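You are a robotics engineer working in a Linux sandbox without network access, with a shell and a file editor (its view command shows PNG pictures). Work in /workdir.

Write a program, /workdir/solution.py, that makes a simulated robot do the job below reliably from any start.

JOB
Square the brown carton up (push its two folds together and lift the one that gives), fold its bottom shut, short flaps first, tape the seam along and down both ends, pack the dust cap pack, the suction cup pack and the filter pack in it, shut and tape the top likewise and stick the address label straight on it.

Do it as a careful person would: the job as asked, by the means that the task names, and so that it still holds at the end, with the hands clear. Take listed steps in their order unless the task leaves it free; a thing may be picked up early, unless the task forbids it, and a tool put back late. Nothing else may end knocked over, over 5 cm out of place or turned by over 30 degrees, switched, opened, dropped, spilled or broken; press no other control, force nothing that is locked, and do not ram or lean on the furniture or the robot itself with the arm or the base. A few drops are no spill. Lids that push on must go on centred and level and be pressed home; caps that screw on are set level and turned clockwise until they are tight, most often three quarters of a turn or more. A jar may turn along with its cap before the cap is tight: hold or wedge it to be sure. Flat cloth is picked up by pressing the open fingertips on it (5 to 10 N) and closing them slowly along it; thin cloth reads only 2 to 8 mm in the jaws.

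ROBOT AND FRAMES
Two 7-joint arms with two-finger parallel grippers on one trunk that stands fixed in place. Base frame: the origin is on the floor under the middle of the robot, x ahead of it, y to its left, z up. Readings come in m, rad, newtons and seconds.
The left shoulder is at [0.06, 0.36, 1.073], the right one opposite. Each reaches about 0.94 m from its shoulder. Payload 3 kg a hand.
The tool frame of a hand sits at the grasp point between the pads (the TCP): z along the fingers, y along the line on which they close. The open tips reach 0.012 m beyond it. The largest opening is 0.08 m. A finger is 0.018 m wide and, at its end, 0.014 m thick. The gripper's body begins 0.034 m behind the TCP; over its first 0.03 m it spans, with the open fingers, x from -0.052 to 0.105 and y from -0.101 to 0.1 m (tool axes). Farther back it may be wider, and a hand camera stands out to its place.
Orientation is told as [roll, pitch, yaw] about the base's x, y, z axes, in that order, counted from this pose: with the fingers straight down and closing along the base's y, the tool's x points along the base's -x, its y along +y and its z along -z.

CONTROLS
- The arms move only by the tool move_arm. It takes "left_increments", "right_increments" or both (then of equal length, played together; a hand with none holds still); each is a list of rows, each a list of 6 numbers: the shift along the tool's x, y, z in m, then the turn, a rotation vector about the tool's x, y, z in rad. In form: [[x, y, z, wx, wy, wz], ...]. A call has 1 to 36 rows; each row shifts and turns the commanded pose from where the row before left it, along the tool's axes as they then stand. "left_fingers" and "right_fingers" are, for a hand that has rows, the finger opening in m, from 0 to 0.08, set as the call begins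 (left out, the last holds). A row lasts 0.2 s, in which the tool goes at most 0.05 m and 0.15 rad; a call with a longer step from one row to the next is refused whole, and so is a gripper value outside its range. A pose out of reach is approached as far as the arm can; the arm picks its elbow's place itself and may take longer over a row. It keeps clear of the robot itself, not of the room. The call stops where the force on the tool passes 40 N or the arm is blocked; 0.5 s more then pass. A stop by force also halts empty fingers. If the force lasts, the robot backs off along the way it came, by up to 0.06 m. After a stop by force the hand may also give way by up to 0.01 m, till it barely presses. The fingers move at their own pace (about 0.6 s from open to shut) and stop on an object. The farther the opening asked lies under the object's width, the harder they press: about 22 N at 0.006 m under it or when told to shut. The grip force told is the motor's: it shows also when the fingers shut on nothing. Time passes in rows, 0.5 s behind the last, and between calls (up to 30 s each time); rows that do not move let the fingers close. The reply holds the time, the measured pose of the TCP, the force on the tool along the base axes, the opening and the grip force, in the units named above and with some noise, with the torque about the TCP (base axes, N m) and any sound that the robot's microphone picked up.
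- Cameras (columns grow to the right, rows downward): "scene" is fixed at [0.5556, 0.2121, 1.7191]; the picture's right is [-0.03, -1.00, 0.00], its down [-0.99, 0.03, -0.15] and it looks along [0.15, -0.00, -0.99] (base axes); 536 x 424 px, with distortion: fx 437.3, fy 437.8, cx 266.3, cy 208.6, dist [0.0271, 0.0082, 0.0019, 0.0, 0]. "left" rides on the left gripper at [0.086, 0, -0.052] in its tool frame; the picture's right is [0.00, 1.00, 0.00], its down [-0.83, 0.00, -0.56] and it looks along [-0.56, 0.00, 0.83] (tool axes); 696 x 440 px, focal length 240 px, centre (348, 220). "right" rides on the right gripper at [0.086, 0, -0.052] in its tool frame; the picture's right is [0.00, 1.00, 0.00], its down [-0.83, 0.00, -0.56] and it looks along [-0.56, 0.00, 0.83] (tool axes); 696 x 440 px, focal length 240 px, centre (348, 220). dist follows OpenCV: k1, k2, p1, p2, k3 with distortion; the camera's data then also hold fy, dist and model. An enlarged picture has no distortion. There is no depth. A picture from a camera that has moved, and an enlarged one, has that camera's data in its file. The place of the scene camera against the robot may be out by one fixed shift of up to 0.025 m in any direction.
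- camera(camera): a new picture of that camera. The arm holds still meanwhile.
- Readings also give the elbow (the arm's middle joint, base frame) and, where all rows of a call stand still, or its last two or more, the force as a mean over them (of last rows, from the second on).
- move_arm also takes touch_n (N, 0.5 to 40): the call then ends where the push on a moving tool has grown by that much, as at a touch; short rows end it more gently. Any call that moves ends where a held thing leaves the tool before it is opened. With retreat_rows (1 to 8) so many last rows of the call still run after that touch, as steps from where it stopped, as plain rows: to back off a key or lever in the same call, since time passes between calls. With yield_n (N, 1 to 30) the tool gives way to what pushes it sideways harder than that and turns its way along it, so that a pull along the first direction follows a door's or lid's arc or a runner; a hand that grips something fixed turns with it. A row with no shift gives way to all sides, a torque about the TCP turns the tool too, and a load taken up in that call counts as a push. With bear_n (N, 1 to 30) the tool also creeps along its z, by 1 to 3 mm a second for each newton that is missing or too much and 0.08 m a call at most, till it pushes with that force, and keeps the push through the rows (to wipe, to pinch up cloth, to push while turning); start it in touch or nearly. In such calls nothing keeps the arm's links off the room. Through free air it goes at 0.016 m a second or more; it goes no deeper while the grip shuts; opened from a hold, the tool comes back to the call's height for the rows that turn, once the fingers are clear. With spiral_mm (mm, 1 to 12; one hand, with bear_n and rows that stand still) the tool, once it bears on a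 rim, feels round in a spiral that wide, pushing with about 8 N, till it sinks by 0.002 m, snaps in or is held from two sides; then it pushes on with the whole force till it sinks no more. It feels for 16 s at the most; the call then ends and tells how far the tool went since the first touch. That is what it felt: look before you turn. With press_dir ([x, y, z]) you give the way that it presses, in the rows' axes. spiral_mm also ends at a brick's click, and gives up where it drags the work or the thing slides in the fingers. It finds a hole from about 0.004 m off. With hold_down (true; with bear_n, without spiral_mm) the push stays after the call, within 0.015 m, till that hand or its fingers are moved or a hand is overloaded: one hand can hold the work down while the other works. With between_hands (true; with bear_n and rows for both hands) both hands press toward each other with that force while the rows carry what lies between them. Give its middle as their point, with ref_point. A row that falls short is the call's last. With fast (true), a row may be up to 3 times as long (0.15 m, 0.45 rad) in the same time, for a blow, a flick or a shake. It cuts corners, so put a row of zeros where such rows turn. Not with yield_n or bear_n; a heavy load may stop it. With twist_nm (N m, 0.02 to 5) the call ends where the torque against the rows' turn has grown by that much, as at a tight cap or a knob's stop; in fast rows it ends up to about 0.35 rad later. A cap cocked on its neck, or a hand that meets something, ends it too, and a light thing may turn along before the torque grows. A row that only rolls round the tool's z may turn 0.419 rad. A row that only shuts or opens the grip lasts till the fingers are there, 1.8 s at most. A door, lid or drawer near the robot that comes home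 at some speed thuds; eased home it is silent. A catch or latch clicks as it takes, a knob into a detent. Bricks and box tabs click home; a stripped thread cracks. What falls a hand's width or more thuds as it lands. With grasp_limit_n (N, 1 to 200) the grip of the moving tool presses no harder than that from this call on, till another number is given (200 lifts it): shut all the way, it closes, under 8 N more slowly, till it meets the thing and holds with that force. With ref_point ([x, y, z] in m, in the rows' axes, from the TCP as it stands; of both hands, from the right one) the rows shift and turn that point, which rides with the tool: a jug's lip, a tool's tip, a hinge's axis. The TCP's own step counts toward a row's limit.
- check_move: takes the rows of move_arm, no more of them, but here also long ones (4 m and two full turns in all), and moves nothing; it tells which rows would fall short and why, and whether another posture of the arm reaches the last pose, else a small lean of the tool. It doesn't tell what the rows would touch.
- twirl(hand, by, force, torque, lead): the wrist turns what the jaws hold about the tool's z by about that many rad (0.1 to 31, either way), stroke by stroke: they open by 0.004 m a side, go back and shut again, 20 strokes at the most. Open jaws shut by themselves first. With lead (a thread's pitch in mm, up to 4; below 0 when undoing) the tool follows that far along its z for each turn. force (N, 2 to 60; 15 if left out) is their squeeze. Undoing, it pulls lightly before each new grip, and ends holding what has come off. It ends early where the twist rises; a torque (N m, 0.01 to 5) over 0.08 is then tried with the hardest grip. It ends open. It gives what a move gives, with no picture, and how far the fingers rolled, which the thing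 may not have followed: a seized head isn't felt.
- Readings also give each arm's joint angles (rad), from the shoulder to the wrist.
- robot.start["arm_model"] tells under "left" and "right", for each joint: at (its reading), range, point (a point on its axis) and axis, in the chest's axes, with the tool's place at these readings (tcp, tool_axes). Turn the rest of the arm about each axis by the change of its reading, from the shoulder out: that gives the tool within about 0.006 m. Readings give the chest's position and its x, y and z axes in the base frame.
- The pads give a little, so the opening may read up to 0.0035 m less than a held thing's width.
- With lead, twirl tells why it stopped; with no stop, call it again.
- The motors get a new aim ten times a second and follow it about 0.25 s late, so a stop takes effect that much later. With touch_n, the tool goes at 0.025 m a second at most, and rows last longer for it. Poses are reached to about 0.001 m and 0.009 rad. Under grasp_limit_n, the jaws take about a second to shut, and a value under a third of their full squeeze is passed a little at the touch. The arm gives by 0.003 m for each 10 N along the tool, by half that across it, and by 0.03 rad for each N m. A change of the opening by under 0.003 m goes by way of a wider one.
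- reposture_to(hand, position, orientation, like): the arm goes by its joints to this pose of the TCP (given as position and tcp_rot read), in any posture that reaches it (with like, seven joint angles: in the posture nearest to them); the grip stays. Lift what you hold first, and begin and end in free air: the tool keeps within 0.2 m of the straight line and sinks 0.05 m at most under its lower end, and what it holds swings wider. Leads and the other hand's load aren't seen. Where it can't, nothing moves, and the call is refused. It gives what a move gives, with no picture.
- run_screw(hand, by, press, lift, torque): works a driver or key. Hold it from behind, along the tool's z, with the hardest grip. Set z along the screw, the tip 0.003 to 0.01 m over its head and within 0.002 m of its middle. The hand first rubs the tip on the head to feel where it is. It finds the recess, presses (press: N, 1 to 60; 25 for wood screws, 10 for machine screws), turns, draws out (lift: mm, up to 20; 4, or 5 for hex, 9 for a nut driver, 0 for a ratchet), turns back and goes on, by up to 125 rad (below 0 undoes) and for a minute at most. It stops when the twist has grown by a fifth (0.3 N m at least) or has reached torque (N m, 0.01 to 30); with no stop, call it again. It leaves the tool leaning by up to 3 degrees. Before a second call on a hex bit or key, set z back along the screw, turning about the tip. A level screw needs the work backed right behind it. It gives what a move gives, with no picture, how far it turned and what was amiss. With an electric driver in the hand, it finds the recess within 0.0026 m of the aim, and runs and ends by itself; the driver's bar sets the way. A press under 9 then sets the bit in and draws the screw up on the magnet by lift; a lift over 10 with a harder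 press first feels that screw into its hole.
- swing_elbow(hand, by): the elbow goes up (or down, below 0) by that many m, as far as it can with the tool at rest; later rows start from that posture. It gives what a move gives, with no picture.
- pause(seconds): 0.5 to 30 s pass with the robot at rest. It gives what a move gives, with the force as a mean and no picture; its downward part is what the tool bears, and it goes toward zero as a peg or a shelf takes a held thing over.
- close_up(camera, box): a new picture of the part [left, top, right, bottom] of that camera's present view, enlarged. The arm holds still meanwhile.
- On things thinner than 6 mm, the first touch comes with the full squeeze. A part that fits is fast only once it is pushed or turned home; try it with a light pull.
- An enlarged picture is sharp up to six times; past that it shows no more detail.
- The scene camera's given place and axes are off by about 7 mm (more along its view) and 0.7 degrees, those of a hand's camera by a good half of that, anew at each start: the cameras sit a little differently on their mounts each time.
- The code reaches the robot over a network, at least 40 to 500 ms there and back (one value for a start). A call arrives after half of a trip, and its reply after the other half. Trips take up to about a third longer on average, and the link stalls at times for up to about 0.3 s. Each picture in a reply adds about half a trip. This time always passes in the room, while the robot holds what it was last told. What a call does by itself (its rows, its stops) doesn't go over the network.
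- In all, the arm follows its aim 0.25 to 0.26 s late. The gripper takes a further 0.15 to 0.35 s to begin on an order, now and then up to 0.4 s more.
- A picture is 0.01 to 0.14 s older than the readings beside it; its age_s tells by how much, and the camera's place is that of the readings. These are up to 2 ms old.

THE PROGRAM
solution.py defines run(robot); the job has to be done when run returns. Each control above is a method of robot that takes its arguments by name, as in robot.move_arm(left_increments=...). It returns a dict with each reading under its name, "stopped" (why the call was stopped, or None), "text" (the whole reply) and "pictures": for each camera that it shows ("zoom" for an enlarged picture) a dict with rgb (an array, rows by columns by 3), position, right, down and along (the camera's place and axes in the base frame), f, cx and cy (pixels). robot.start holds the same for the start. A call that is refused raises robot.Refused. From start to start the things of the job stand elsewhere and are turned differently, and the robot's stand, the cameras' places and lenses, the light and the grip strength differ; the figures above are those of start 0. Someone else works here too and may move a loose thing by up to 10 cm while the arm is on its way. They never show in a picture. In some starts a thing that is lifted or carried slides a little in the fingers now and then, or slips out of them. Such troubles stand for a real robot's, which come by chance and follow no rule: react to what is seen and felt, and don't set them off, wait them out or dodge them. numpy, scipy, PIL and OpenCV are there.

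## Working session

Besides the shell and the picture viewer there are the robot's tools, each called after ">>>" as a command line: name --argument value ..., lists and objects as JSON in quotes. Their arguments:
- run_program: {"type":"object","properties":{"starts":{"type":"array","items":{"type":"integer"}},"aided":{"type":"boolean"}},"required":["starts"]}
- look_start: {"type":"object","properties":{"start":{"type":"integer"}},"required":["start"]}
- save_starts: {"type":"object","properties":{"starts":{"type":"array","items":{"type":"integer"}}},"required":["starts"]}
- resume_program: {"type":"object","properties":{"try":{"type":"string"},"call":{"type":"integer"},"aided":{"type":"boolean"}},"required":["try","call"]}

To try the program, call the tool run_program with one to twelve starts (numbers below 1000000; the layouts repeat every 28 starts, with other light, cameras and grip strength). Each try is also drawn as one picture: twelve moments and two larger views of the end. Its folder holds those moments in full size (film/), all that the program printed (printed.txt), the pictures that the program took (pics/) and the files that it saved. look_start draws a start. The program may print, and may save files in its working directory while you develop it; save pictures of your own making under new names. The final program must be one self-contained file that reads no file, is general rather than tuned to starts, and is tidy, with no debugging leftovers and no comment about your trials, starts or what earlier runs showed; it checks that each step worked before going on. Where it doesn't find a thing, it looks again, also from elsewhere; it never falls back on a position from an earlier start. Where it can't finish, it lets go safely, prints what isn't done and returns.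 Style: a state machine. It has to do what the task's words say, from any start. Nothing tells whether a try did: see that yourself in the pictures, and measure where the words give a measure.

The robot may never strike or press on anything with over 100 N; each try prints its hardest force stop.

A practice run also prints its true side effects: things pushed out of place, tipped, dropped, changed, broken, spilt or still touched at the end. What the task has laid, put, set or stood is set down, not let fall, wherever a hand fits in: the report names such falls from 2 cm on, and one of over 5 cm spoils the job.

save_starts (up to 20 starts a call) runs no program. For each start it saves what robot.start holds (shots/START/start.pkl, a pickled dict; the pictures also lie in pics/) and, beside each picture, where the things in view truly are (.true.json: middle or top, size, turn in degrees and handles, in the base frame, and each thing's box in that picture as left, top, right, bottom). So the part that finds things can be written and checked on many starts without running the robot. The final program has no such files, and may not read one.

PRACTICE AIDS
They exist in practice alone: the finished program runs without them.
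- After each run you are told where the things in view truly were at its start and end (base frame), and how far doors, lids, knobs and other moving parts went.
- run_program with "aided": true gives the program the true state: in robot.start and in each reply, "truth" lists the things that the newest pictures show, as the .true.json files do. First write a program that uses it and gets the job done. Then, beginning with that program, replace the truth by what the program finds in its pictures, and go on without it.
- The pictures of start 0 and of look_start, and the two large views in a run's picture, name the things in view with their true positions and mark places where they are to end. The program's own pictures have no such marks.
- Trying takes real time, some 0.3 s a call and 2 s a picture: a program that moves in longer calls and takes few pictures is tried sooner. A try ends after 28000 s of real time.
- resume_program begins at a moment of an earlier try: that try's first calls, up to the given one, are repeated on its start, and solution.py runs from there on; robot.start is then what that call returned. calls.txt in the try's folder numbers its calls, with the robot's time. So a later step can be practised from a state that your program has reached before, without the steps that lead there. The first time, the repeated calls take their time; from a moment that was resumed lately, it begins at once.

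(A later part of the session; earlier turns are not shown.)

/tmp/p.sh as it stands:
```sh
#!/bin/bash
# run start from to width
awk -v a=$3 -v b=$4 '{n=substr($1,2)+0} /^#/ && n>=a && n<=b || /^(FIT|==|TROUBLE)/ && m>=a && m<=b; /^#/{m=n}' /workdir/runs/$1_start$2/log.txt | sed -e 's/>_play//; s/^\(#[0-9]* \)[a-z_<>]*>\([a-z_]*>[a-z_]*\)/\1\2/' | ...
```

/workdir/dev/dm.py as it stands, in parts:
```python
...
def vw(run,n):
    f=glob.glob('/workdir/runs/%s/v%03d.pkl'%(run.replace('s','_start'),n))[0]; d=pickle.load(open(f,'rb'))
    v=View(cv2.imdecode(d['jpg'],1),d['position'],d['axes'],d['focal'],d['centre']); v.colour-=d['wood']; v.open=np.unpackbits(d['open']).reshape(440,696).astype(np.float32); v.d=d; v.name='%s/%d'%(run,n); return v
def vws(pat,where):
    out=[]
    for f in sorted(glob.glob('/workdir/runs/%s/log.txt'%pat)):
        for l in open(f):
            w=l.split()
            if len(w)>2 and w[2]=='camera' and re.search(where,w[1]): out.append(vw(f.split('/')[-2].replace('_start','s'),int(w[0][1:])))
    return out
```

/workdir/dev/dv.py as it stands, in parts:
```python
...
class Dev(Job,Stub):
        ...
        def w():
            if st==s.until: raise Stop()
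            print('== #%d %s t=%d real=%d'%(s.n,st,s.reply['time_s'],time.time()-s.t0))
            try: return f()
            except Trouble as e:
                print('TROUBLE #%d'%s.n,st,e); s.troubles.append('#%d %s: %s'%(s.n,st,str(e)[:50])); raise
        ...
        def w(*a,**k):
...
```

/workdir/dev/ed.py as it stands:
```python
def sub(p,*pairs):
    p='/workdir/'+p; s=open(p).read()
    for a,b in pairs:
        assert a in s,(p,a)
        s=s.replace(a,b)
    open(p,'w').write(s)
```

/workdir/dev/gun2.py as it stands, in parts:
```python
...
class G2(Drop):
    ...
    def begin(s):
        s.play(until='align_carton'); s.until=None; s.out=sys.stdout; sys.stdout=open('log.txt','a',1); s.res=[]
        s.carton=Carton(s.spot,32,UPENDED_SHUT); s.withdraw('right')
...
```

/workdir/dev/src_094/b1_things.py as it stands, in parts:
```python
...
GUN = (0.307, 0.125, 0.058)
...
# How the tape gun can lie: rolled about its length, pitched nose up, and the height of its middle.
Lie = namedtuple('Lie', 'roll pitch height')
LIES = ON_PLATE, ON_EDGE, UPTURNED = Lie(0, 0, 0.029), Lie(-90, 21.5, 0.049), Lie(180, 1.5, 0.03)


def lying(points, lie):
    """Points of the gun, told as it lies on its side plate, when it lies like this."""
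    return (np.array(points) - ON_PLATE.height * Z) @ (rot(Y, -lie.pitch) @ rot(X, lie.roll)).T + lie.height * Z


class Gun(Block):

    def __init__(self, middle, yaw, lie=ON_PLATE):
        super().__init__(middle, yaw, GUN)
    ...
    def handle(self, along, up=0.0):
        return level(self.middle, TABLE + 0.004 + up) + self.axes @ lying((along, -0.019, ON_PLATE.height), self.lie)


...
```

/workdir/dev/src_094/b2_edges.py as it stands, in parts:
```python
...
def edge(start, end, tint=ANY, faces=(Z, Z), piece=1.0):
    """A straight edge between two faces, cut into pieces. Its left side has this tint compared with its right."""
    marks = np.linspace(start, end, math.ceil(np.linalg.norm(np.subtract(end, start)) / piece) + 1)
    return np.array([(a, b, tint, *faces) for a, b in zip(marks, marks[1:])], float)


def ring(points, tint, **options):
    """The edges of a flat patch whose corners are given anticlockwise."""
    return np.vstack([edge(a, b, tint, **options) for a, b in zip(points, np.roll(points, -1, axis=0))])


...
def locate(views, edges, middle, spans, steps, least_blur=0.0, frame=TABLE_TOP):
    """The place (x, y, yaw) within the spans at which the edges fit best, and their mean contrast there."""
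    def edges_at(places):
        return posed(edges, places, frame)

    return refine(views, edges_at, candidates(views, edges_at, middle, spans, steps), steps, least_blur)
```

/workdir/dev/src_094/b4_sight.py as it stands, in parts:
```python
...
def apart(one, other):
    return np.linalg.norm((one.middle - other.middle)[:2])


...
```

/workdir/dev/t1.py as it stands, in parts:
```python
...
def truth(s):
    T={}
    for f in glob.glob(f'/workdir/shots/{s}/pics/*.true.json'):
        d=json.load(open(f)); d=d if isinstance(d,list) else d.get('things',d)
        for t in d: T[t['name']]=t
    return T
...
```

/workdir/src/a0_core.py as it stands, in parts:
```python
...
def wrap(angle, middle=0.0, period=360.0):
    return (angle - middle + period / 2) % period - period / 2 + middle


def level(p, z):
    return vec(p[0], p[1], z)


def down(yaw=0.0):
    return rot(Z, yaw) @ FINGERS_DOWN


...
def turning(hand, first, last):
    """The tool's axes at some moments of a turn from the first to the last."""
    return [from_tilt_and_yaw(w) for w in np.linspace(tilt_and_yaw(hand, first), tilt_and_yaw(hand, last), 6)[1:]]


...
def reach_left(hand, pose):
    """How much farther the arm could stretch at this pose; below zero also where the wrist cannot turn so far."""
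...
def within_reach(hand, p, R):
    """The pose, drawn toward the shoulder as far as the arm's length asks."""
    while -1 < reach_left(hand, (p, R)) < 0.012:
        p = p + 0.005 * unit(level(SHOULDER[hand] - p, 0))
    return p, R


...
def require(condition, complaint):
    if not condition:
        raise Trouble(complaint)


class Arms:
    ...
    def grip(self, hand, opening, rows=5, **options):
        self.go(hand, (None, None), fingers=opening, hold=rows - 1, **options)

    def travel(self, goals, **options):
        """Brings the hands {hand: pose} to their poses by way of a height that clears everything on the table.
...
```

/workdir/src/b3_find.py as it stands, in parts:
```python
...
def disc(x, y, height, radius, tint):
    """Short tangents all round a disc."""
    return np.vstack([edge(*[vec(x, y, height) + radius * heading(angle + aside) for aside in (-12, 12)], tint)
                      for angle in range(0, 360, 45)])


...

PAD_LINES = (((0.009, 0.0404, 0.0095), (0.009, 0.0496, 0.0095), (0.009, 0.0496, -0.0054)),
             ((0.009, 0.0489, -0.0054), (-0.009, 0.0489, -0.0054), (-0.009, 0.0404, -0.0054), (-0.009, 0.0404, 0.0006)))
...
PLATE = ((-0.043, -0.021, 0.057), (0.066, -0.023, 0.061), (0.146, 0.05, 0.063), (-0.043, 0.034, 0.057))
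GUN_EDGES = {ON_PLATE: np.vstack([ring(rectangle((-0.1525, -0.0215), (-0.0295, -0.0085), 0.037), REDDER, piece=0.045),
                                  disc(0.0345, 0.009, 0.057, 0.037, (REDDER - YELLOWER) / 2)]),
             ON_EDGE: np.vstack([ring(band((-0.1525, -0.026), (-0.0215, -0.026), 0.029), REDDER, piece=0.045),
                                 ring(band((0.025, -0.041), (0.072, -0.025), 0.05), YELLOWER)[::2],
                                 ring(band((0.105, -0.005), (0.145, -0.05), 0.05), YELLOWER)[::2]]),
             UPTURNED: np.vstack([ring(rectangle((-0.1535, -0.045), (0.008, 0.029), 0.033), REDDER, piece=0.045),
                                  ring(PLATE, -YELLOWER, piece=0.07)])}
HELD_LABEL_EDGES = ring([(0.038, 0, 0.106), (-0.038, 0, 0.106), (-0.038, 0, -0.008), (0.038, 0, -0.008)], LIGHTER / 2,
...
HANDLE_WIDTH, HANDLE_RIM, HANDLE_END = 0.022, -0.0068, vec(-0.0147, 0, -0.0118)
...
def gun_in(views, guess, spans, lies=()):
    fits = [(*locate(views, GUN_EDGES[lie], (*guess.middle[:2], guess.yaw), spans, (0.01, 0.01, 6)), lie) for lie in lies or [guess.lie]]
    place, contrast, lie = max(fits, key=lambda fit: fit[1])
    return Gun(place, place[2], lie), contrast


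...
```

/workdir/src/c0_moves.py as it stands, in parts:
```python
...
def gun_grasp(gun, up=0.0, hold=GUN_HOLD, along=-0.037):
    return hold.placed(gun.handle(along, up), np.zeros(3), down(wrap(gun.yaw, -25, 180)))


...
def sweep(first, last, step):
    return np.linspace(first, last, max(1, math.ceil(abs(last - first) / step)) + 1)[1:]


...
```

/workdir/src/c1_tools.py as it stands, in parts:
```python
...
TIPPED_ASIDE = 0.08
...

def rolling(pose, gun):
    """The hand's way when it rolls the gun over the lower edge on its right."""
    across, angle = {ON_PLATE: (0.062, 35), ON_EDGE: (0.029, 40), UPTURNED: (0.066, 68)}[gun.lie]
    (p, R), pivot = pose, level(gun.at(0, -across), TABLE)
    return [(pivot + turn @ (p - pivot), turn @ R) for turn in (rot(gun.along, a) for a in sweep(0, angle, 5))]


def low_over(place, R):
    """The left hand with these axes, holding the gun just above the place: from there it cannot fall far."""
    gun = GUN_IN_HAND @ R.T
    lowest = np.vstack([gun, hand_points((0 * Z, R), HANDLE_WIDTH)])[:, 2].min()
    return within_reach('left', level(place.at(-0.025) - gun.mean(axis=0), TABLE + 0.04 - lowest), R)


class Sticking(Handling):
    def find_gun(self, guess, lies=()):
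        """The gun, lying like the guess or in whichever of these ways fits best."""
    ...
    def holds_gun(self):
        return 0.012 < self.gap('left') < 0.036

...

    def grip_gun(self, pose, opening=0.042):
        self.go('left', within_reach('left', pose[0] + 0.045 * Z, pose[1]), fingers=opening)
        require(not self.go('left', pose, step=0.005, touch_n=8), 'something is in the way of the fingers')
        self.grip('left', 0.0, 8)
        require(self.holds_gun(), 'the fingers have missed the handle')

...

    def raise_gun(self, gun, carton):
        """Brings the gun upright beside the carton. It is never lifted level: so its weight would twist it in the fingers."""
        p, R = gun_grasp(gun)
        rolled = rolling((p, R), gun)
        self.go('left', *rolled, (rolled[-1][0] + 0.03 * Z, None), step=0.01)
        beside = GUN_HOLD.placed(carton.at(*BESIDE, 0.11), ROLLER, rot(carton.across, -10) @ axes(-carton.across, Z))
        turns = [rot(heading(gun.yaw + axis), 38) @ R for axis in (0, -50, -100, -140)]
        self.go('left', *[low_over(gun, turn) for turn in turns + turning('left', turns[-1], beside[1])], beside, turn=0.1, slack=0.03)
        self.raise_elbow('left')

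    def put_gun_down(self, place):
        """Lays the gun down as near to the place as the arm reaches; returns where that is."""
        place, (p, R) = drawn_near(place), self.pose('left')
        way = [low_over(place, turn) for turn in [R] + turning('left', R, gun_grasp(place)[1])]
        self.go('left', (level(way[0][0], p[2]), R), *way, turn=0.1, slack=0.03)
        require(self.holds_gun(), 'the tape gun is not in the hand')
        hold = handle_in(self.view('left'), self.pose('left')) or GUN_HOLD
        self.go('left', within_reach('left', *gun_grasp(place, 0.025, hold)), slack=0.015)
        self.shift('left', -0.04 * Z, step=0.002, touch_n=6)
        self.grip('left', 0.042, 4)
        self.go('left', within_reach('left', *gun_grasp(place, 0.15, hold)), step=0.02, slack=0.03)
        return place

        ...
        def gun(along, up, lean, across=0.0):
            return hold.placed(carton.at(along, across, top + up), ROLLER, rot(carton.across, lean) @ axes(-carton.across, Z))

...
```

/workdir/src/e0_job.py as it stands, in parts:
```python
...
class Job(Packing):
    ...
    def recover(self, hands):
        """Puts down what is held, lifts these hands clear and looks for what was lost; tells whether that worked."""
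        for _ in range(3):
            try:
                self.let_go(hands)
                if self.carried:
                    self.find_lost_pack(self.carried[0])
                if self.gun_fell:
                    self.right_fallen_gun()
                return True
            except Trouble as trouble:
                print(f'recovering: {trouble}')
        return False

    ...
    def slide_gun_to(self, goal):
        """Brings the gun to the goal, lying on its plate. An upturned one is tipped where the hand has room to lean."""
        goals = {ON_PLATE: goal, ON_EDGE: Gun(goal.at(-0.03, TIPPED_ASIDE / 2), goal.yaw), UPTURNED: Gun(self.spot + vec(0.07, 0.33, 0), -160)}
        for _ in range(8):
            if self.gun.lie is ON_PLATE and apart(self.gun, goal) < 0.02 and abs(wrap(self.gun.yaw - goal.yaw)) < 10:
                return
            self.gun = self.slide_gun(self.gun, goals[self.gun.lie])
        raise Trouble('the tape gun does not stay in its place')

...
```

View /workdir/view/a.png

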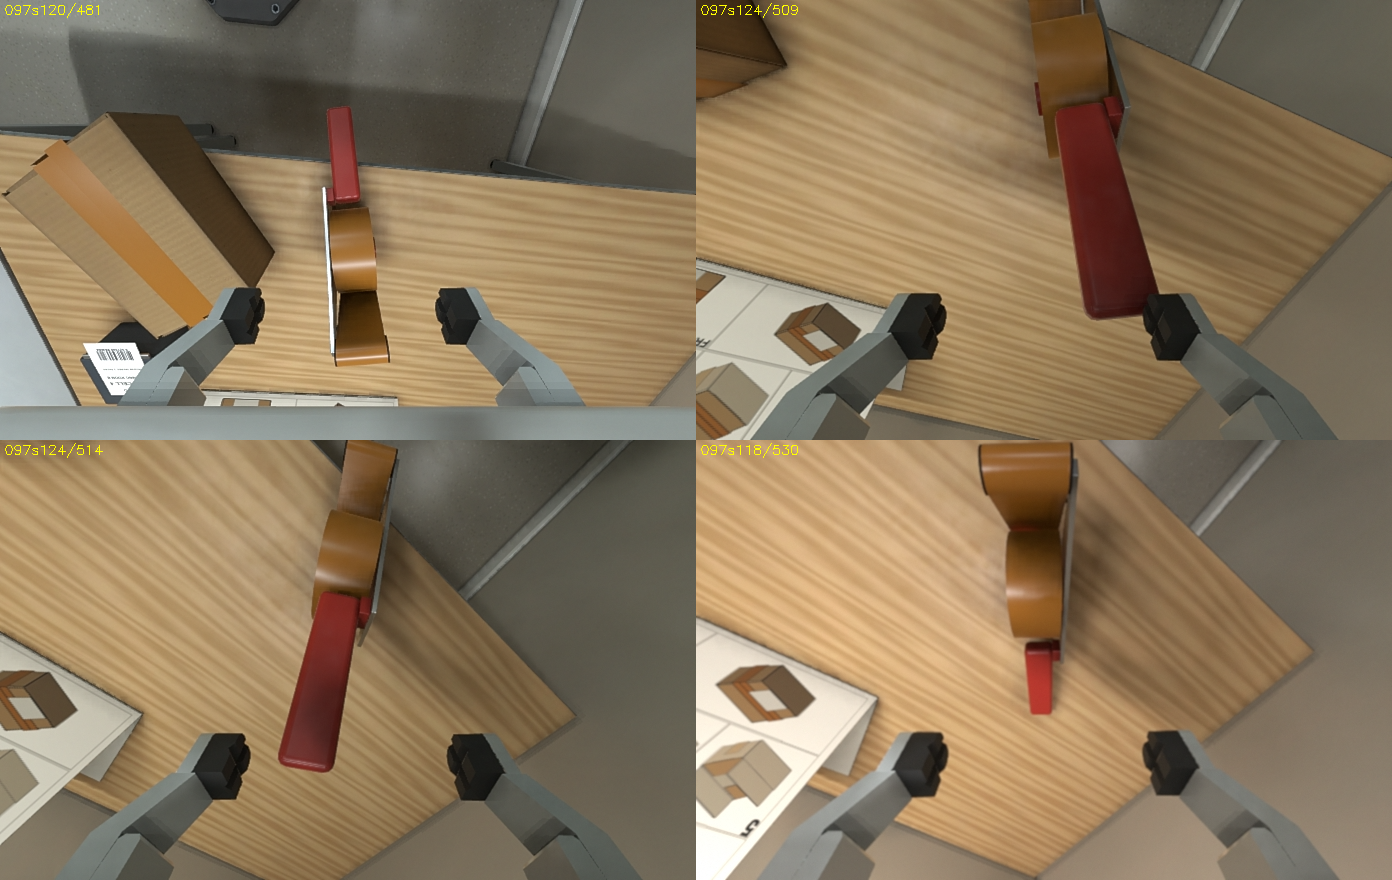

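```bash
cd /workdir; /tmp/p.sh 097 118 480 532 170 | grep -v "travel\|take_posture\|camera$" | head -60; echo; /tmp/p.sh 097 124 476 510 170 | grep -v "travel\|take_posture\|camera$" | head -40
```

```text
#480 return_gun>put_gun_down L(437 360 71) F(-0.7 -0.8 4.8) g0.0 T-0.01 STOP stopped in row 23 (left hand): the held thing left the tool; the comma
TROUBLE #480 return_gun stopped in row 23 (left hand): the held thing left the tool; the commanded pose is now the measured one
#481 recover>let_go pause
#482 recover>let_go L(302 315 197) F(0.0 0.0 0.0) g12.3
#483 recover>let_go R(-41 -139 230) F(-0.4 0.5 -0.6) g62.2
#484 let_go>ease R(-407 -611 310) F(-0.3 -0.5 -1.0) g62.2
#485 ease>reposture reposture_to
#486 let_go>ease L(143 356 309) F(0.7 -0.0 -0.2) g12.3
#487 ease>reposture reposture_to
== #487 right_fallen_gun t=1185 real=711
FIT #489 gun_in  1 [0.664 0.616] 66.6 [0.5] cpu 6.0 guess [-54.  42.  67.] roll 180 tilt 176 err [-3.5 -0.9  0.6]
FIT #492 gun_in  1 [0.668 0.62 ] 66.5 [0.46] cpu 0.4 guess [ 4.  4. -0.] roll 180 tilt 176 err [0.8 3.  0.5]
#493 slide_gun_to>slide_gun L(191 312 130) F(-1.1 -0.1 1.4) g79.7
#494 slide_gun>grip_gun L(190 315 26) F(-0.7 1.0 -0.5) g59.4
#495 slide_gun>grip_gun touch=8 L(194 311 -18) F(-0.4 0.9 0.3) g59.4
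#496 grip_gun>grip L(195 311 -18) F(0.3 -0.3 0.2) g21.9
#497 slide_gun_to>slide_gun L(248 174 -18) F(0.5 1.9 3.2) g21.9
#498 slide_gun>grip L(248 174 -19) F(0.0 0.1 0.7) g59.8
#499 slide_gun_to>slide_gun L(248 173 51) F(0.4 0.0 -0.3) g59.8
FIT #502 gun_in  1 [0.691 0.517] 156.5 [0.47] cpu 0.4 guess [-2. -3.  0.] roll 180 tilt 176 err [-3.3  0.4  0.5]
#503 slide_gun_to>slide_gun L(246 171 129) F(-0.9 -1.1 -0.1) g79.9
#504 slide_gun>grip_gun L(246 173 27) F(-0.3 -0.4 1.1) g60.0
#505 slide_gun>grip_gun touch=8 L(246 171 -18) F(-0.6 -0.4 0.5) g60.0
#506 grip_gun>grip L(246 171 -18) F(0.3 -0.1 0.0) g21.9
#507 slide_gun_to>slide_gun L(287 206 -18) F(-0.0 1.5 1.6) g21.9
#508 slide_gun_to>slide_gun L(302 290 40) F(-0.4 1.1 -0.8) g21.9
#509 slide_gun>grip L(302 289 39) F(0.1 0.1 0.2) g59.9
#510 slide_gun_to>slide_gun L(313 353 65) F(-0.4 -0.6 -0.4) g59.9
FIT #513 gun_in  1 [0.718 0.505] 238.2 [0.46] cpu 0.4 guess [ 53. -90.  38.] roll 180 tilt 176 err [-5.  -1.9  0.2]
FIT #516 gun_in  1 [0.72  0.505] 237.8 [0.47] cpu 0.4 guess [ 2.  0. -0.] roll 180 tilt 176 err [-3.2 -1.6 -0.2]
#517 slide_gun_to>slide_gun L(308 223 129) F(1.0 0.8 -1.1) g79.8
#518 slide_gun>grip_gun L(309 224 27) F(0.2 -0.1 -0.8) g59.9
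#519 slide_gun>grip_gun touch=8 L(308 222 -18) F(0.3 -0.2 0.2) g59.9
#520 grip_gun>grip L(308 222 -18) F(-0.1 0.5 0.2) g22.2
#521 slide_gun_to>slide_gun L(286 206 -18) F(1.0 -1.6 2.2) g22.2
#522 slide_gun_to>slide_gun L(302 289 40) F(-0.5 -0.3 -3.4) g22.2
#523 slide_gun>grip L(301 289 40) F(0.4 0.7 -0.6) g60.0
#524 slide_gun_to>slide_gun L(314 352 65) F(-0.9 0.5 -0.4) g60.0
FIT #527 gun_in  1 [0.716 0.679] 215.7 [0.53] cpu 0.4 guess [51. 84. 16.] roll -90 tilt 90 err [ 0.6  2.4 -1.3]
FIT #530 gun_in  1 [0.717 0.678] 217.0 [0.57] cpu 0.4 guess [ 1. -1.  1.] roll -90 tilt 90 err [1.8 1.5 0. ]
#531 slide_gun_to>slide_gun L(385 378 130) F(-0.4 -1.1 0.4) g79.8
#532 slide_gun>grip_gun L(384 378 21) F(-0.3 0.2 0.4) g60.1

#476 return_gun>put_gun_down L(437 360 75) F(-0.2 -0.5 4.7) g0.1 T-0.01 STOP stopped in row 24 (left hand): the held thing left the tool; the comma
TROUBLE #476 return_gun stopped in row 24 (left hand): the held thing left the tool; the commanded pose is now the measured one
#477 recover>let_go pause
#478 recover>let_go L(296 315 193) F(-0.6 0.2 0.5) g12.1
#479 recover>let_go R(-44 -134 230) F(0.2 0.2 0.1) g62.0
#480 let_go>ease R(-444 -586 309) F(1.3 0.1 0.4) g62.0
#481 ease>reposture reposture_to
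#482 let_go>ease L(153 351 310) F(0.7 1.2 0.0) g12.1
#483 ease>reposture reposture_to
== #483 right_fallen_gun t=1183 real=735
FIT #485 gun_in  1 [0.65  0.612] 78.2 [0.51] cpu 5.8 guess [-72.  36.  78.] roll 180 tilt 176 err [-1.8  1.6  1.2]
FIT #488 gun_in  1 [0.652 0.614] 78.1 [0.48] cpu 0.4 guess [ 2.  2. -0.] roll 180 tilt 176 err [0.3 3.5 1.1]
#489 slide_gun_to>slide_gun L(188 296 129) F(-0.3 0.8 0.8) g79.9
#490 slide_gun>grip_gun L(190 296 26) F(-0.6 -0.5 -0.7) g60.2
#491 slide_gun>grip_gun touch=8 L(189 297 -17) F(-0.2 0.1 -0.9) g60.2
#492 grip_gun>grip L(190 297 -17) F(0.1 -0.8 0.4) g21.8
#493 slide_gun_to>slide_gun L(266 165 -17) F(-0.1 2.2 6.1) g21.8
#494 slide_gun>grip L(265 165 -17) F(0.2 0.2 0.3) g59.9
#495 slide_gun_to>slide_gun L(265 165 50) F(-0.3 -0.6 0.6) g59.9
FIT #498 gun_in  1 [0.698 0.516] 168.7 [0.5] cpu 0.4 guess [ 1. -2.  1.] roll 180 tilt 176 err [-1.   0.3  0.7]
#499 slide_gun_to>slide_gun L(266 160 129) F(0.6 -0.6 0.2) g79.9
#500 slide_gun>grip_gun L(267 163 27) F(0.3 -0.4 -0.6) g59.8
#501 slide_gun>grip_gun touch=8 L(265 164 -17) F(0.4 0.8 -0.2) g59.8
#502 grip_gun>grip L(265 164 -17) F(0.7 0.0 0.4) g21.8
#503 slide_gun_to>slide_gun L(292 190 -17) F(-0.1 -0.3 5.7) g21.8
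#504 slide_gun_to>slide_gun L(311 273 40) F(-0.7 -0.1 -4.1) g21.8
#505 slide_gun>grip L(311 274 40) F(0.1 0.9 -0.3) g59.9
#506 slide_gun_to>slide_gun L(327 336 67) F(-0.2 -0.5 -0.5) g59.9
FIT #509 gun_in  1 [0.589 0.603] 210.6 [0.26] cpu 0.4 guess [-80.  10.  11.] roll -90 tilt 90 err [-30.6 -16.7   2.6]
```

```bash
cd /workdir; cp -r src dev/src_097; cat dev/ed.py; cat > /tmp/f1.py <<'E'
import sys; sys.path.insert(0,'/workdir/dev')
from dm import *
def on_edge(p): return Lie(-90,p,0.0533-0.0345*sin(p)+0.009*cos(p))
def E(lie,mode):
    def band(first,last,width): return lying([(*point, ON_PLATE.height + side * width / 2) for point, side in ((first, -1), (last, -1), (last, 1), (first, 1))], lie)
    rim=lambda a:(0.0345+.051*sin(a),0.009-.051*cos(a))
    a=(-11,48) if mode==0 else (lie.pitch/2-22,lie.pitch/2+37)
    return np.vstack([ring(band((-0.1525, -0.026), (-0.0215, -0.026), 0.029), REDDER, piece=0.045),
        ring(band(rim(a[0]),rim(a[1]), 0.05), YELLOWER)[::2], ring(band((0.105, -0.005), (0.145, -0.05), 0.05), YELLOWER)[::2]])
ims=[]
for v in vws('097_start120','search_gun|find_gun|search>overview')+vws('097_start124','search_gun|find_gun|search>overview')+vws('097_start118','find_gun'):
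    t=v.d['truth'].get('red tape gun')
    if not t or t['tilt']!=90 or v.d['hand']!='left': continue
    n=int(v.name.split('/')[1])
    if n>545: continue
    out=[]
    for mode in (0,1):
      for p in (-56,-47,21.5,28,35,42):
        if mode==1 and p>0: continue
        pl,c=locate([v],E(on_edge(p),mode),(*t['centre'][:2],t['yaw']),(.05,.05,18),(.01,.01,6))
        h=Gun(pl,pl[2],on_edge(p)).handle(-.093,-.004)-t['handles'][0]
        out.append('%d:%.2f(%d %d)'%(p,c,np.linalg.norm(h[:2])*1000,h[2]*1000))
    o=[ '%.2f'%locate([v],GUN_EDGES[l],(*t['centre'][:2],t['yaw']),(.1,.1,30),(.01,.01,6))[1] for l in (ON_PLATE,UPTURNED)]
    print(v.name,*out,*o)
E
cd /tmp; python3 /tmp/f1.py
```

```text
def sub(p,*pairs):
    p='/workdir/'+p; s=open(p).read()
    for a,b in pairs:
        assert a in s,(p,a)
        s=s.replace(a,b)
    open(p,'w').write(s)
097s120/474 -56:0.21(40 171) -47:0.30(39 162) 21:0.47(12 29) 28:0.46(3 15) 35:0.43(1 0) 42:0.44(6 -14) -56:0.35(47 171) -47:0.36(41 162) 0.20 0.22
097s120/476 -56:0.28(58 171) -47:0.26(72 162) 21:0.45(4 29) 28:0.48(7 15) 35:0.56(3 0) 42:0.45(0 -14) -56:0.27(36 171) -47:0.25(28 162) 0.19 0.22
097s120/478 -56:0.14(57 171) -47:0.14(80 162) 21:0.32(28 29) 28:0.33(13 15) 35:0.32(13 0) 42:0.34(10 -14) -56:0.16(61 171) -47:0.12(32 162) 0.33 0.19
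097s120/481 -56:0.32(15 171) -47:0.35(17 162) 21:0.57(10 29) 28:0.56(5 15) 35:0.55(1 0) 42:0.48(6 -14) -56:0.41(11 171) -47:0.37(17 162) 0.19 0.19
097s120/492 -56:0.21(41 171) -47:0.30(40 162) 21:0.47(11 29) 28:0.47(3 15) 35:0.42(1 0) 42:0.44(6 -14) -56:0.34(48 171) -47:0.35(41 162) 0.22 0.21
097s120/494 -56:0.29(58 171) -47:0.25(72 162) 21:0.44(4 29) 28:0.47(7 15) 35:0.56(3 0) 42:0.45(14 -14) -56:0.30(35 171) -47:0.26(28 162) 0.19 0.22
097s120/496 -56:0.14(60 171) -47:0.14(76 162) 21:0.31(28 29) 28:0.32(12 15) 35:0.32(13 0) 42:0.35(36 -14) -56:0.17(60 171) -47:0.14(37 162) 0.33 0.19
097s120/499 -56:0.32(15 171) -47:0.35(18 162) 21:0.57(10 29) 28:0.57(3 15) 35:0.56(1 0) 42:0.49(6 -14) -56:0.41(10 171) -47:0.37(18 162) 0.18 0.20
097s124/509 -56:0.44(8 6) -47:0.34(2 -2) 21:0.26(9 -135) 28:0.28(6 -149) 35:0.29(5 -164) 42:0.28(9 -179) -56:0.45(8 6) -47:0.33(2 -2) 0.18 0.18
097s124/511 -56:0.44(8 6) -47:0.41(1 -2) 21:0.32(48 -135) 28:0.28(47 -149) 35:0.22(30 -164) 42:0.21(30 -179) -56:0.46(8 6) -47:0.40(2 -2) 0.23 0.18
097s124/514 -56:0.48(8 6) -47:0.41(3 -2) 21:0.30(86 -135) 28:0.30(19 -149) 35:0.29(17 -164) 42:0.30(16 -179) -56:0.51(8 6) -47:0.41(2 -2) 0.24 0.21
097s124/516 -56:0.43(8 6) -47:0.41(1 -2) 21:0.32(48 -135) 28:0.28(48 -149) 35:0.22(49 -164) 42:0.21(78 -179) -56:0.46(8 6) -47:0.41(2 -2) 0.23 0.19
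097s124/519 -56:0.48(8 6) -47:0.41(2 -2) 21:0.31(78 -135) 28:0.29(20 -149) 35:0.29(17 -164) 42:0.30(16 -179) -56:0.47(4 6) -47:0.41(2 -2) 0.23 0.19
097s124/521 -56:0.45(9 6) -47:0.41(1 -2) 21:0.34(47 -135) 28:0.29(48 -149) 35:0.22(49 -164) 42:0.25(45 -179) -56:0.47(9 6) -47:0.40(2 -2) 0.23 0.19
097s124/524 -56:0.50(8 6) -47:0.41(3 -2) 21:0.30(86 -135) 28:0.31(45 -149) 35:0.29(55 -164) 42:0.29(16 -179) -56:0.48(4 6) -47:0.42(3 -2) 0.23 0.20
097s124/526 -56:0.44(9 6) -47:0.41(1 -2) 21:0.33(48 -135) 28:0.25(34 -149) 35:0.22(49 -164) 42:0.22(80 -179) -56:0.46(10 6) -47:0.41(2 -2) 0.23 0.18
097s124/532 -56:0.44(8 6) -47:0.41(1 -2) 21:0.34(48 -135) 28:0.28(48 -149) 35:0.22(70 -164) 42:0.21(76 -179) -56:0.46(8 6) -47:0.40(2 -2) 0.23 0.18
097s124/534 -56:0.00(143 6) -47:0.00(137 -2) 21:0.00(125 -135) 28:0.00(126 -149) 35:0.00(126 -164) 42:0.00(127 -179) -56:0.00(143 6) -47:0.00(137 -2) 0.00 0.02
097s124/536 -56:0.34(7 6) -47:0.37(2 -2) 21:0.25(40 -135) 28:0.27(46 -149) 35:0.29(43 -164) 42:0.28(48 -179) -56:0.36(7 6) -47:0.39(2 -2) 0.26 0.21
097s118/527 -56:0.26(61 142) -47:0.25(52 133) 21:0.53(1 0) 28:0.48(4 -13) 35:0.37(4 -28) 42:0.37(65 -43) -56:0.28(61 142) -47:0.27(52 133) 0.18 0.24
097s118/530 -56:0.26(85 142) -47:0.31(39 133) 21:0.57(2 0) 28:0.51(10 -13) 35:0.45(1 -28) 42:0.36(51 -43) -56:0.32(50 142) -47:0.31(41 133) 0.19 0.25
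```

```bash
cd /workdir; cat > /tmp/e1.py <<'E'
import sys; sys.path.insert(0,'/workdir/dev')
from ed import sub
sub('src/b1_things.py',
('''Lie = namedtuple('Lie', 'roll pitch height')
LIES = ON_PLATE, ON_EDGE, UPTURNED = Lie(0, 0, 0.029), Lie(-90, 21.5, 0.049), Lie(180, 1.5, 0.03)
''','''Lie = namedtuple('Lie', 'roll pitch height')
REEL, REEL_RADIUS, NOSE = (0.0345, 0.009), 0.0533, GUN[0] / 2


def on_reel(pitch):
    return Lie(-90, pitch, REEL_RADIUS - REEL[0] * sin(pitch) + REEL[1] * cos(pitch))


ON_PLATE, UPTURNED, ON_ROLLER, ON_REEL = Lie(0, 0, 0.029), Lie(180, 1.5, 0.03), Lie(90, 6.5, 0.047), on_reel(21.5)
ON_EDGE = ON_ROLLER, ON_REEL, on_reel(42), on_reel(-54)
LIES = ON_PLATE, UPTURNED, *ON_EDGE
'''))
s=open('/workdir/src/b3_find.py').read()
a=s.index('def band('); b=s.index('PAD_LINES')
s=s[:a]+'''def upper_bands(lie):
    """What shows from above of a gun that stands on edge: its handle, its reel and the tape that runs to its roller."""
    def band(first, last, width):
        return lying([(*point, ON_PLATE.height + side * width / 2) for point, side in ((first, -1), (last, -1), (last, 1), (first, 1))], lie)

    up = np.sign(lie.roll)
    reel = [REEL + 0.051 * vec(sin(angle), up * cos(angle)) for angle in lie.pitch / 2 + vec(-22, 37)]
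    return np.vstack([ring(band((-0.1525, 0.007 * up - 0.019), (-0.0215, 0.007 * up - 0.019), -0.029 * up), REDDER, piece=0.045),
                      ring(band(*reel, -0.05 * up), YELLOWER)[::2], ring(band((0.105, -0.005), (0.145, -0.05), -0.05 * up), YELLOWER)[::2]])


'''+s[b:]
a=s.index('             ON_EDGE: np.vstack'); b=s.index('             UPTURNED: np')
s=s[:a]+s[b:]
s=s.replace('''                                  ring(PLATE, -YELLOWER, piece=0.07)])}''','''                                  ring(PLATE, -YELLOWER, piece=0.07)]),
             **{lie: upper_bands(lie) for lie in ON_EDGE}}''').replace('disc(0.0345, 0.009, 0.057','disc(*REEL, 0.057')
open('/workdir/src/b3_find.py','w').write(s)

s=open('/workdir/src/c1_tools.py').read()
a=s.index('def rolling('); b=s.index('def low_over(')
s=s[:a]+'''def rolling(pose, gun, across, angle, rise=0.0):
    """The hand's way when it rolls the gun about a line on the table, this far across from its middle."""
    (p, R), pivot = pose, level(gun.at(0, across), TABLE)
    turns = [(rot(gun.along, a), rise * a / angle) for a in sweep(0, angle, 5)]
    return [(pivot + turn @ (p - pivot) + up * Z, turn @ R) for turn, up in turns]


def rocking(gun, table):
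    """The places through which a gun on its reel rolls until its handle's end is level with the table.

    It starts from its nose, or from where its handle rests on the table's edge."""
    back = (gun.at(REEL[0])[0] - table.near) / max(gun.along[0], 0.01)
    resting = math.degrees(math.atan2(REEL_RADIUS, back) + math.asin(0.0175 / math.hypot(REEL_RADIUS, back)))
    first = gun.lie.pitch if gun.lie.pitch < 0 else max(ON_REEL.pitch, resting)
    return [Gun(gun.at(0.0012 * (first - pitch)), gun.yaw, on_reel(pitch)) for pitch in (first, *sweep(first, ON_REEL.pitch, 10))]


'''+s[b:]
a=s.index('    def grip_gun('); b=s.index('    def raise_gun(')
s=s[:a]+'''    def grip_gun(self, pose, opening=0.042, shut_to=0.0):
        self.go('left', within_reach('left', pose[0] + 0.045 * Z, pose[1]), fingers=opening)
        require(not self.go('left', pose, step=0.005, touch_n=8, slack=0.01), 'something is in the way of the fingers')
        self.grip('left', shut_to, 8)
        require(self.holds_gun(), 'the fingers have missed the handle')

    def grip_gun_from_above(self, pose, shut_to=0.0):
        self.travel({'left': (level(pose[0], max(pose[0][2] + 0.05, TABLE + 0.2)), pose[1])})
        self.grip_gun(pose, 0.06, shut_to)

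    def leave_gun(self, expected):
        """Lets go of the gun; returns how it lies then."""
        self.grip('left', 0.06, 4)
        p, R = self.pose('left')
        self.go('left', within_reach('left', p - 0.07 * R[:, 2], R), step=0.015, slack=0.03)
        return self.find_gun(expected, LIES)

    def slide_gun(self, gun, goal):
        """Slides the gun over the table by its handle and turns it as far as one stroke does.

        If it stands on edge, it is brought beside the goal and tipped on to its plate there."""
        side, turn = round(sin(gun.lie.roll)), np.clip(wrap(goal.yaw - gun.yaw), -90, 90)
        *way, gun = rocking(gun, self.table) if side < 0 else [gun]
        shift = goal.at(0, -side * TIPPED_ASIDE / 2) - gun.middle
        way += [Gun(gun.middle + share * shift, gun.yaw + share * turn, gun.lie) for share in np.linspace(0, 1, 7)]
        first, last = wrap(gun.yaw, -25 - turn / 2, 180), way[-1]
        grasps = max(([(place.handle(along), down(first + place.yaw - gun.yaw)) for place in way]
                      for along in ((-0.128,) if side else (-0.065, -0.107, -0.135))),
                     key=lambda poses: min(0.01, *(reach_left('left', pose) for pose in poses)))
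        self.grip_gun_from_above(grasps[0])
        self.go('left', *[within_reach('left', *pose) for pose in grasps[1:-1]], grasps[-1], step=0.01, turn=0.05, slack=0.02)
        if side and abs(turn) < 90:
            self.go('left', *rolling(self.pose('left'), last, side * ON_PLATE.height, -side * 40, 0.008), step=0.01, slack=0.02)
            last = Gun(last.at(0, side * TIPPED_ASIDE), last.yaw)
        return self.leave_gun(last)

    def turn_gun_over(self, gun):
        """Raises the gun by the end of its handle, so that it swivels between the pads and hangs, and lays it down half a turn round."""
        end, yaw = -0.133, wrap(gun.yaw, 65, 180)

        def pose(angle, spin, lean, up=0.0):
            point = gun.handle(NOSE - (NOSE - end) * cos(angle), (NOSE - end) * sin(angle) + up)
            return within_reach('left', point, rot(gun.across, lean) @ down(yaw - spin))

        self.grip_gun_from_above(pose(0, 0, 0), HANDLE_WIDTH - 0.003)
        self.go('left', *[pose(angle, 0, angle / 4) for angle in sweep(0, 80, 10)], pose(80, 0, 20, 0.025), step=0.015, slack=0.03)
        self.go('left', pose(80, 90, 10, 0.025), pose(80, 180, -10, 0.025), pose(80, 180, -25, 0.01), turn=0.08, hold=5, slack=0.03)
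        self.go('left', *[pose(angle, 180, -min(angle, 25)) for angle in sweep(75, 5, 10)], step=0.012, slack=0.03)
        self.shift('left', -0.04 * Z, step=0.002, touch_n=6)
        return self.leave_gun(Gun(gun.at(0, -2 * (gun.middle - gun.handle(0)) @ gun.across), gun.yaw))

'''+s[b:]
s=s.replace('rolled = rolling((p, R), gun)','rolled = rolling((p, R), gun, -0.062, 35)')
s=s.replace('''for turn in [R] + turning('left', R, gun_grasp(place)[1])]
        self.go('left', (level(way[0][0], p[2]), R), *way''','''for turn in turning('left', R, gun_grasp(place)[1])]
        self.go('left', (level(way[0][0], p[2]), way[0][1]), *way''')
open('/workdir/src/c1_tools.py','w').write(s)

sub('src/e0_job.py',
('''        """Puts down what is held, lifts these hands clear and looks for what was lost; tells whether that worked."""
        for _ in range(3):''','''        """Puts down what is held, lifts these hands clear and looks for what was lost; tells whether the job can go on."""
        for attempt in range(6):'''),
('''                if self.gun_fell:
                    self.right''','''                if self.gun_fell and attempt < 3:
                    self.right'''),
('''An upturned one is tipped where the hand has room to lean."""
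        goals = {ON_PLATE: goal, ON_EDGE: Gun(goal.at(-0.03, TIPPED_ASIDE / 2), goal.yaw), UPTURNED: Gun(self.spot + vec(0.07, 0.33, 0), -160)}
        for _ in range(8):
            if self.gun.lie is ON_PLATE and apart(self.gun, goal) < 0.02 and abs(wrap(self.gun.yaw - goal.yaw)) < 10:
                return
            self.gun = self.slide_gun(self.gun, goals[self.gun.lie])
''','''An upturned one is turned over where the wrist has room for that."""
        for _ in range(8):
            lie = self.gun.lie
            aim = Gun(self.spot + vec(0.05, 0.36, 0), wrap(65, self.gun.yaw, 180)) if lie is UPTURNED else goal
            if lie in ON_EDGE or apart(self.gun, aim) > 0.02 or abs(wrap(self.gun.yaw - aim.yaw)) > 10:
                self.gun = self.slide_gun(self.gun, aim)
            elif lie is UPTURNED:
                self.gun = self.turn_gun_over(self.gun)
            else:
                return
'''))
E
python3 /tmp/e1.py
cat > dev/gun3.py <<'E'
from gun2 import *
class G3(G2):
    cap=3000
    def st(s):
        t=s.truth.get('red tape gun',{}); return '(%.2f %.2f %d) y%d t%d'%(*t['centre'][:2],(t['centre'][2]-TABLE)*1000,t['yaw'],t['tilt'])
    def right(s,tag):
        n0=s.n; s.first=None; s.gun_fell=True; ok=s.recover(['left']); s.res.append('%s #%d-%d %s>%s%s'%(tag,n0,s.n,s.first,'' if ok and not s.gun_fell else 'BAD',s.st()))
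        return ok and not s.gun_fell
    def put(s,how,yaw):
        if how=='up':
            s.slide_gun_to(Gun(s.spot+vec(.05,.36,0),yaw)); s.gun=s.turn_gun_over(s.gun)
        else:
            side=1 if how=='roller' else -1
            s.slide_gun_to(Gun(s.spot+vec(.1,.42+.05*side,0),0)); g=s.gun
            s.grip_gun_from_above((g.handle(-.04),down(g.yaw)))
            s.go('left',*rolling(s.pose('left'),g,-side*.055,side*72,.045 if side>0 else .012),step=.01,slack=.03)
            s.gun=s.leave_gun(Gun(g.at(0,-side*.08),g.yaw))
            if s.gun.lie.roll==-90 and how in('nose','over'):
                g=s.gun
                if how=='nose': way=[Gun(g.at(.0012*(21.5-p)-.0008*(21.5-p)),g.yaw,on_reel(p)) for p in np.linspace(21.5,-50,9)]
                else: way=[g,Gun((s.table.near+yaw,g.middle[1]),g.yaw,ON_REEL),Gun((s.table.near+yaw,g.middle[1]),g.yaw,on_reel(28))]
                P=[(w.handle(-.128),down(g.yaw)) for w in way]; s.grip_gun_from_above(P[0]); s.go('left',*P,step=.01,slack=.03); s.gun=s.leave_gun(way[-1])
    def test(s,cases):
        s.begin()
        try:
            s.gun=s.gun_home=s.find_gun(s.gun)
            for how,a in cases:
                try: s.put(how,a)
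                except Trouble as e: s.res.append('PUT #%d %s'%(s.n,str(e)[:40]))
                if not s.right('%s%s'%(how,a)): break
        except Exception as e: traceback.print_exc(file=sys.stdout); s.res.append('END '+str(e)[:50])
        sys.stdout=s.out; print(*s.res,sep='; ')
E
cat > solution.py <<'E'
import sys; sys.path.insert(0,'/workdir/dev')
from gun3 import *
def run(robot): G3(robot).test([('up',65),('up',-115),('roller',0),('reel',0),('nose',0),('over',.075)])
E
cd /tmp; python3 -c "
import sys; sys.path.insert(0,'/workdir/dev')
from dm import *
for r,n in (('097s120',481),('097s124',509),('097s118',530),('097s118',492)):
    v=vw(r,n); t=v.d['truth']['red tape gun']; g,c=gun_in([v],Gun(t['centre'],t['yaw']),NEAR,LIES); print(g.lie,c,[round(x.lie.pitch) for x in rocking(g,v.d['table'])])
"
```

```text
Lie(roll=-90, pitch=21.5, height=0.049029465789849964) 0.5658284679111683 [38, 30, 22]
Lie(roll=-90, pitch=-54, height=0.08650115357656794) 0.43077251451275206 [-54, -45, -35, -26, -16, -7, 3, 12, 22]
Lie(roll=-90, pitch=21.5, height=0.049029465789849964) 0.5741489841597966 [22, 22]
Lie(roll=180, pitch=1.5, height=0.03) 0.45773058072399336 [22, 22]
```

```bash
cd /workdir; cat > /tmp/e2.py <<'E'
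import sys; sys.path.insert(0,'/workdir/dev')
from ed import sub
s=open('/workdir/src/c1_tools.py').read()
a=s.index('        def pose(angle, spin, lean'); b=s.index("        self.shift('left', -0.04 * Z, step=0.002, touch_n=6)\n        return self.leave_gun")
s=s[:a]+'''        def pose(angle, spin, up=0.0):
            point = gun.handle(NOSE - (NOSE - end) * cos(angle), (NOSE - end) * sin(angle) + up)
            return within_reach('left', point, rot(gun.across, -0.3 * angle) @ down(yaw - spin))

        self.grip_gun_from_above(pose(0, 0), HANDLE_WIDTH - 0.003)
        self.go('left', *[pose(angle, 0) for angle in sweep(0, 80, 10)], step=0.015, slack=0.03)
        self.go('left', *[pose(80, spin, 0.02) for spin in (0, 60, 120, 180)], step=0.01, turn=0.1, hold=3, slack=0.03)
        self.go('left', *[pose(angle, 180) for angle in sweep(85, 5, 10)], step=0.012, slack=0.03)
'''+s[b:]
open('/workdir/src/c1_tools.py','w').write(s)
E
python3 /tmp/e2.py
```

```text
(no output)
```

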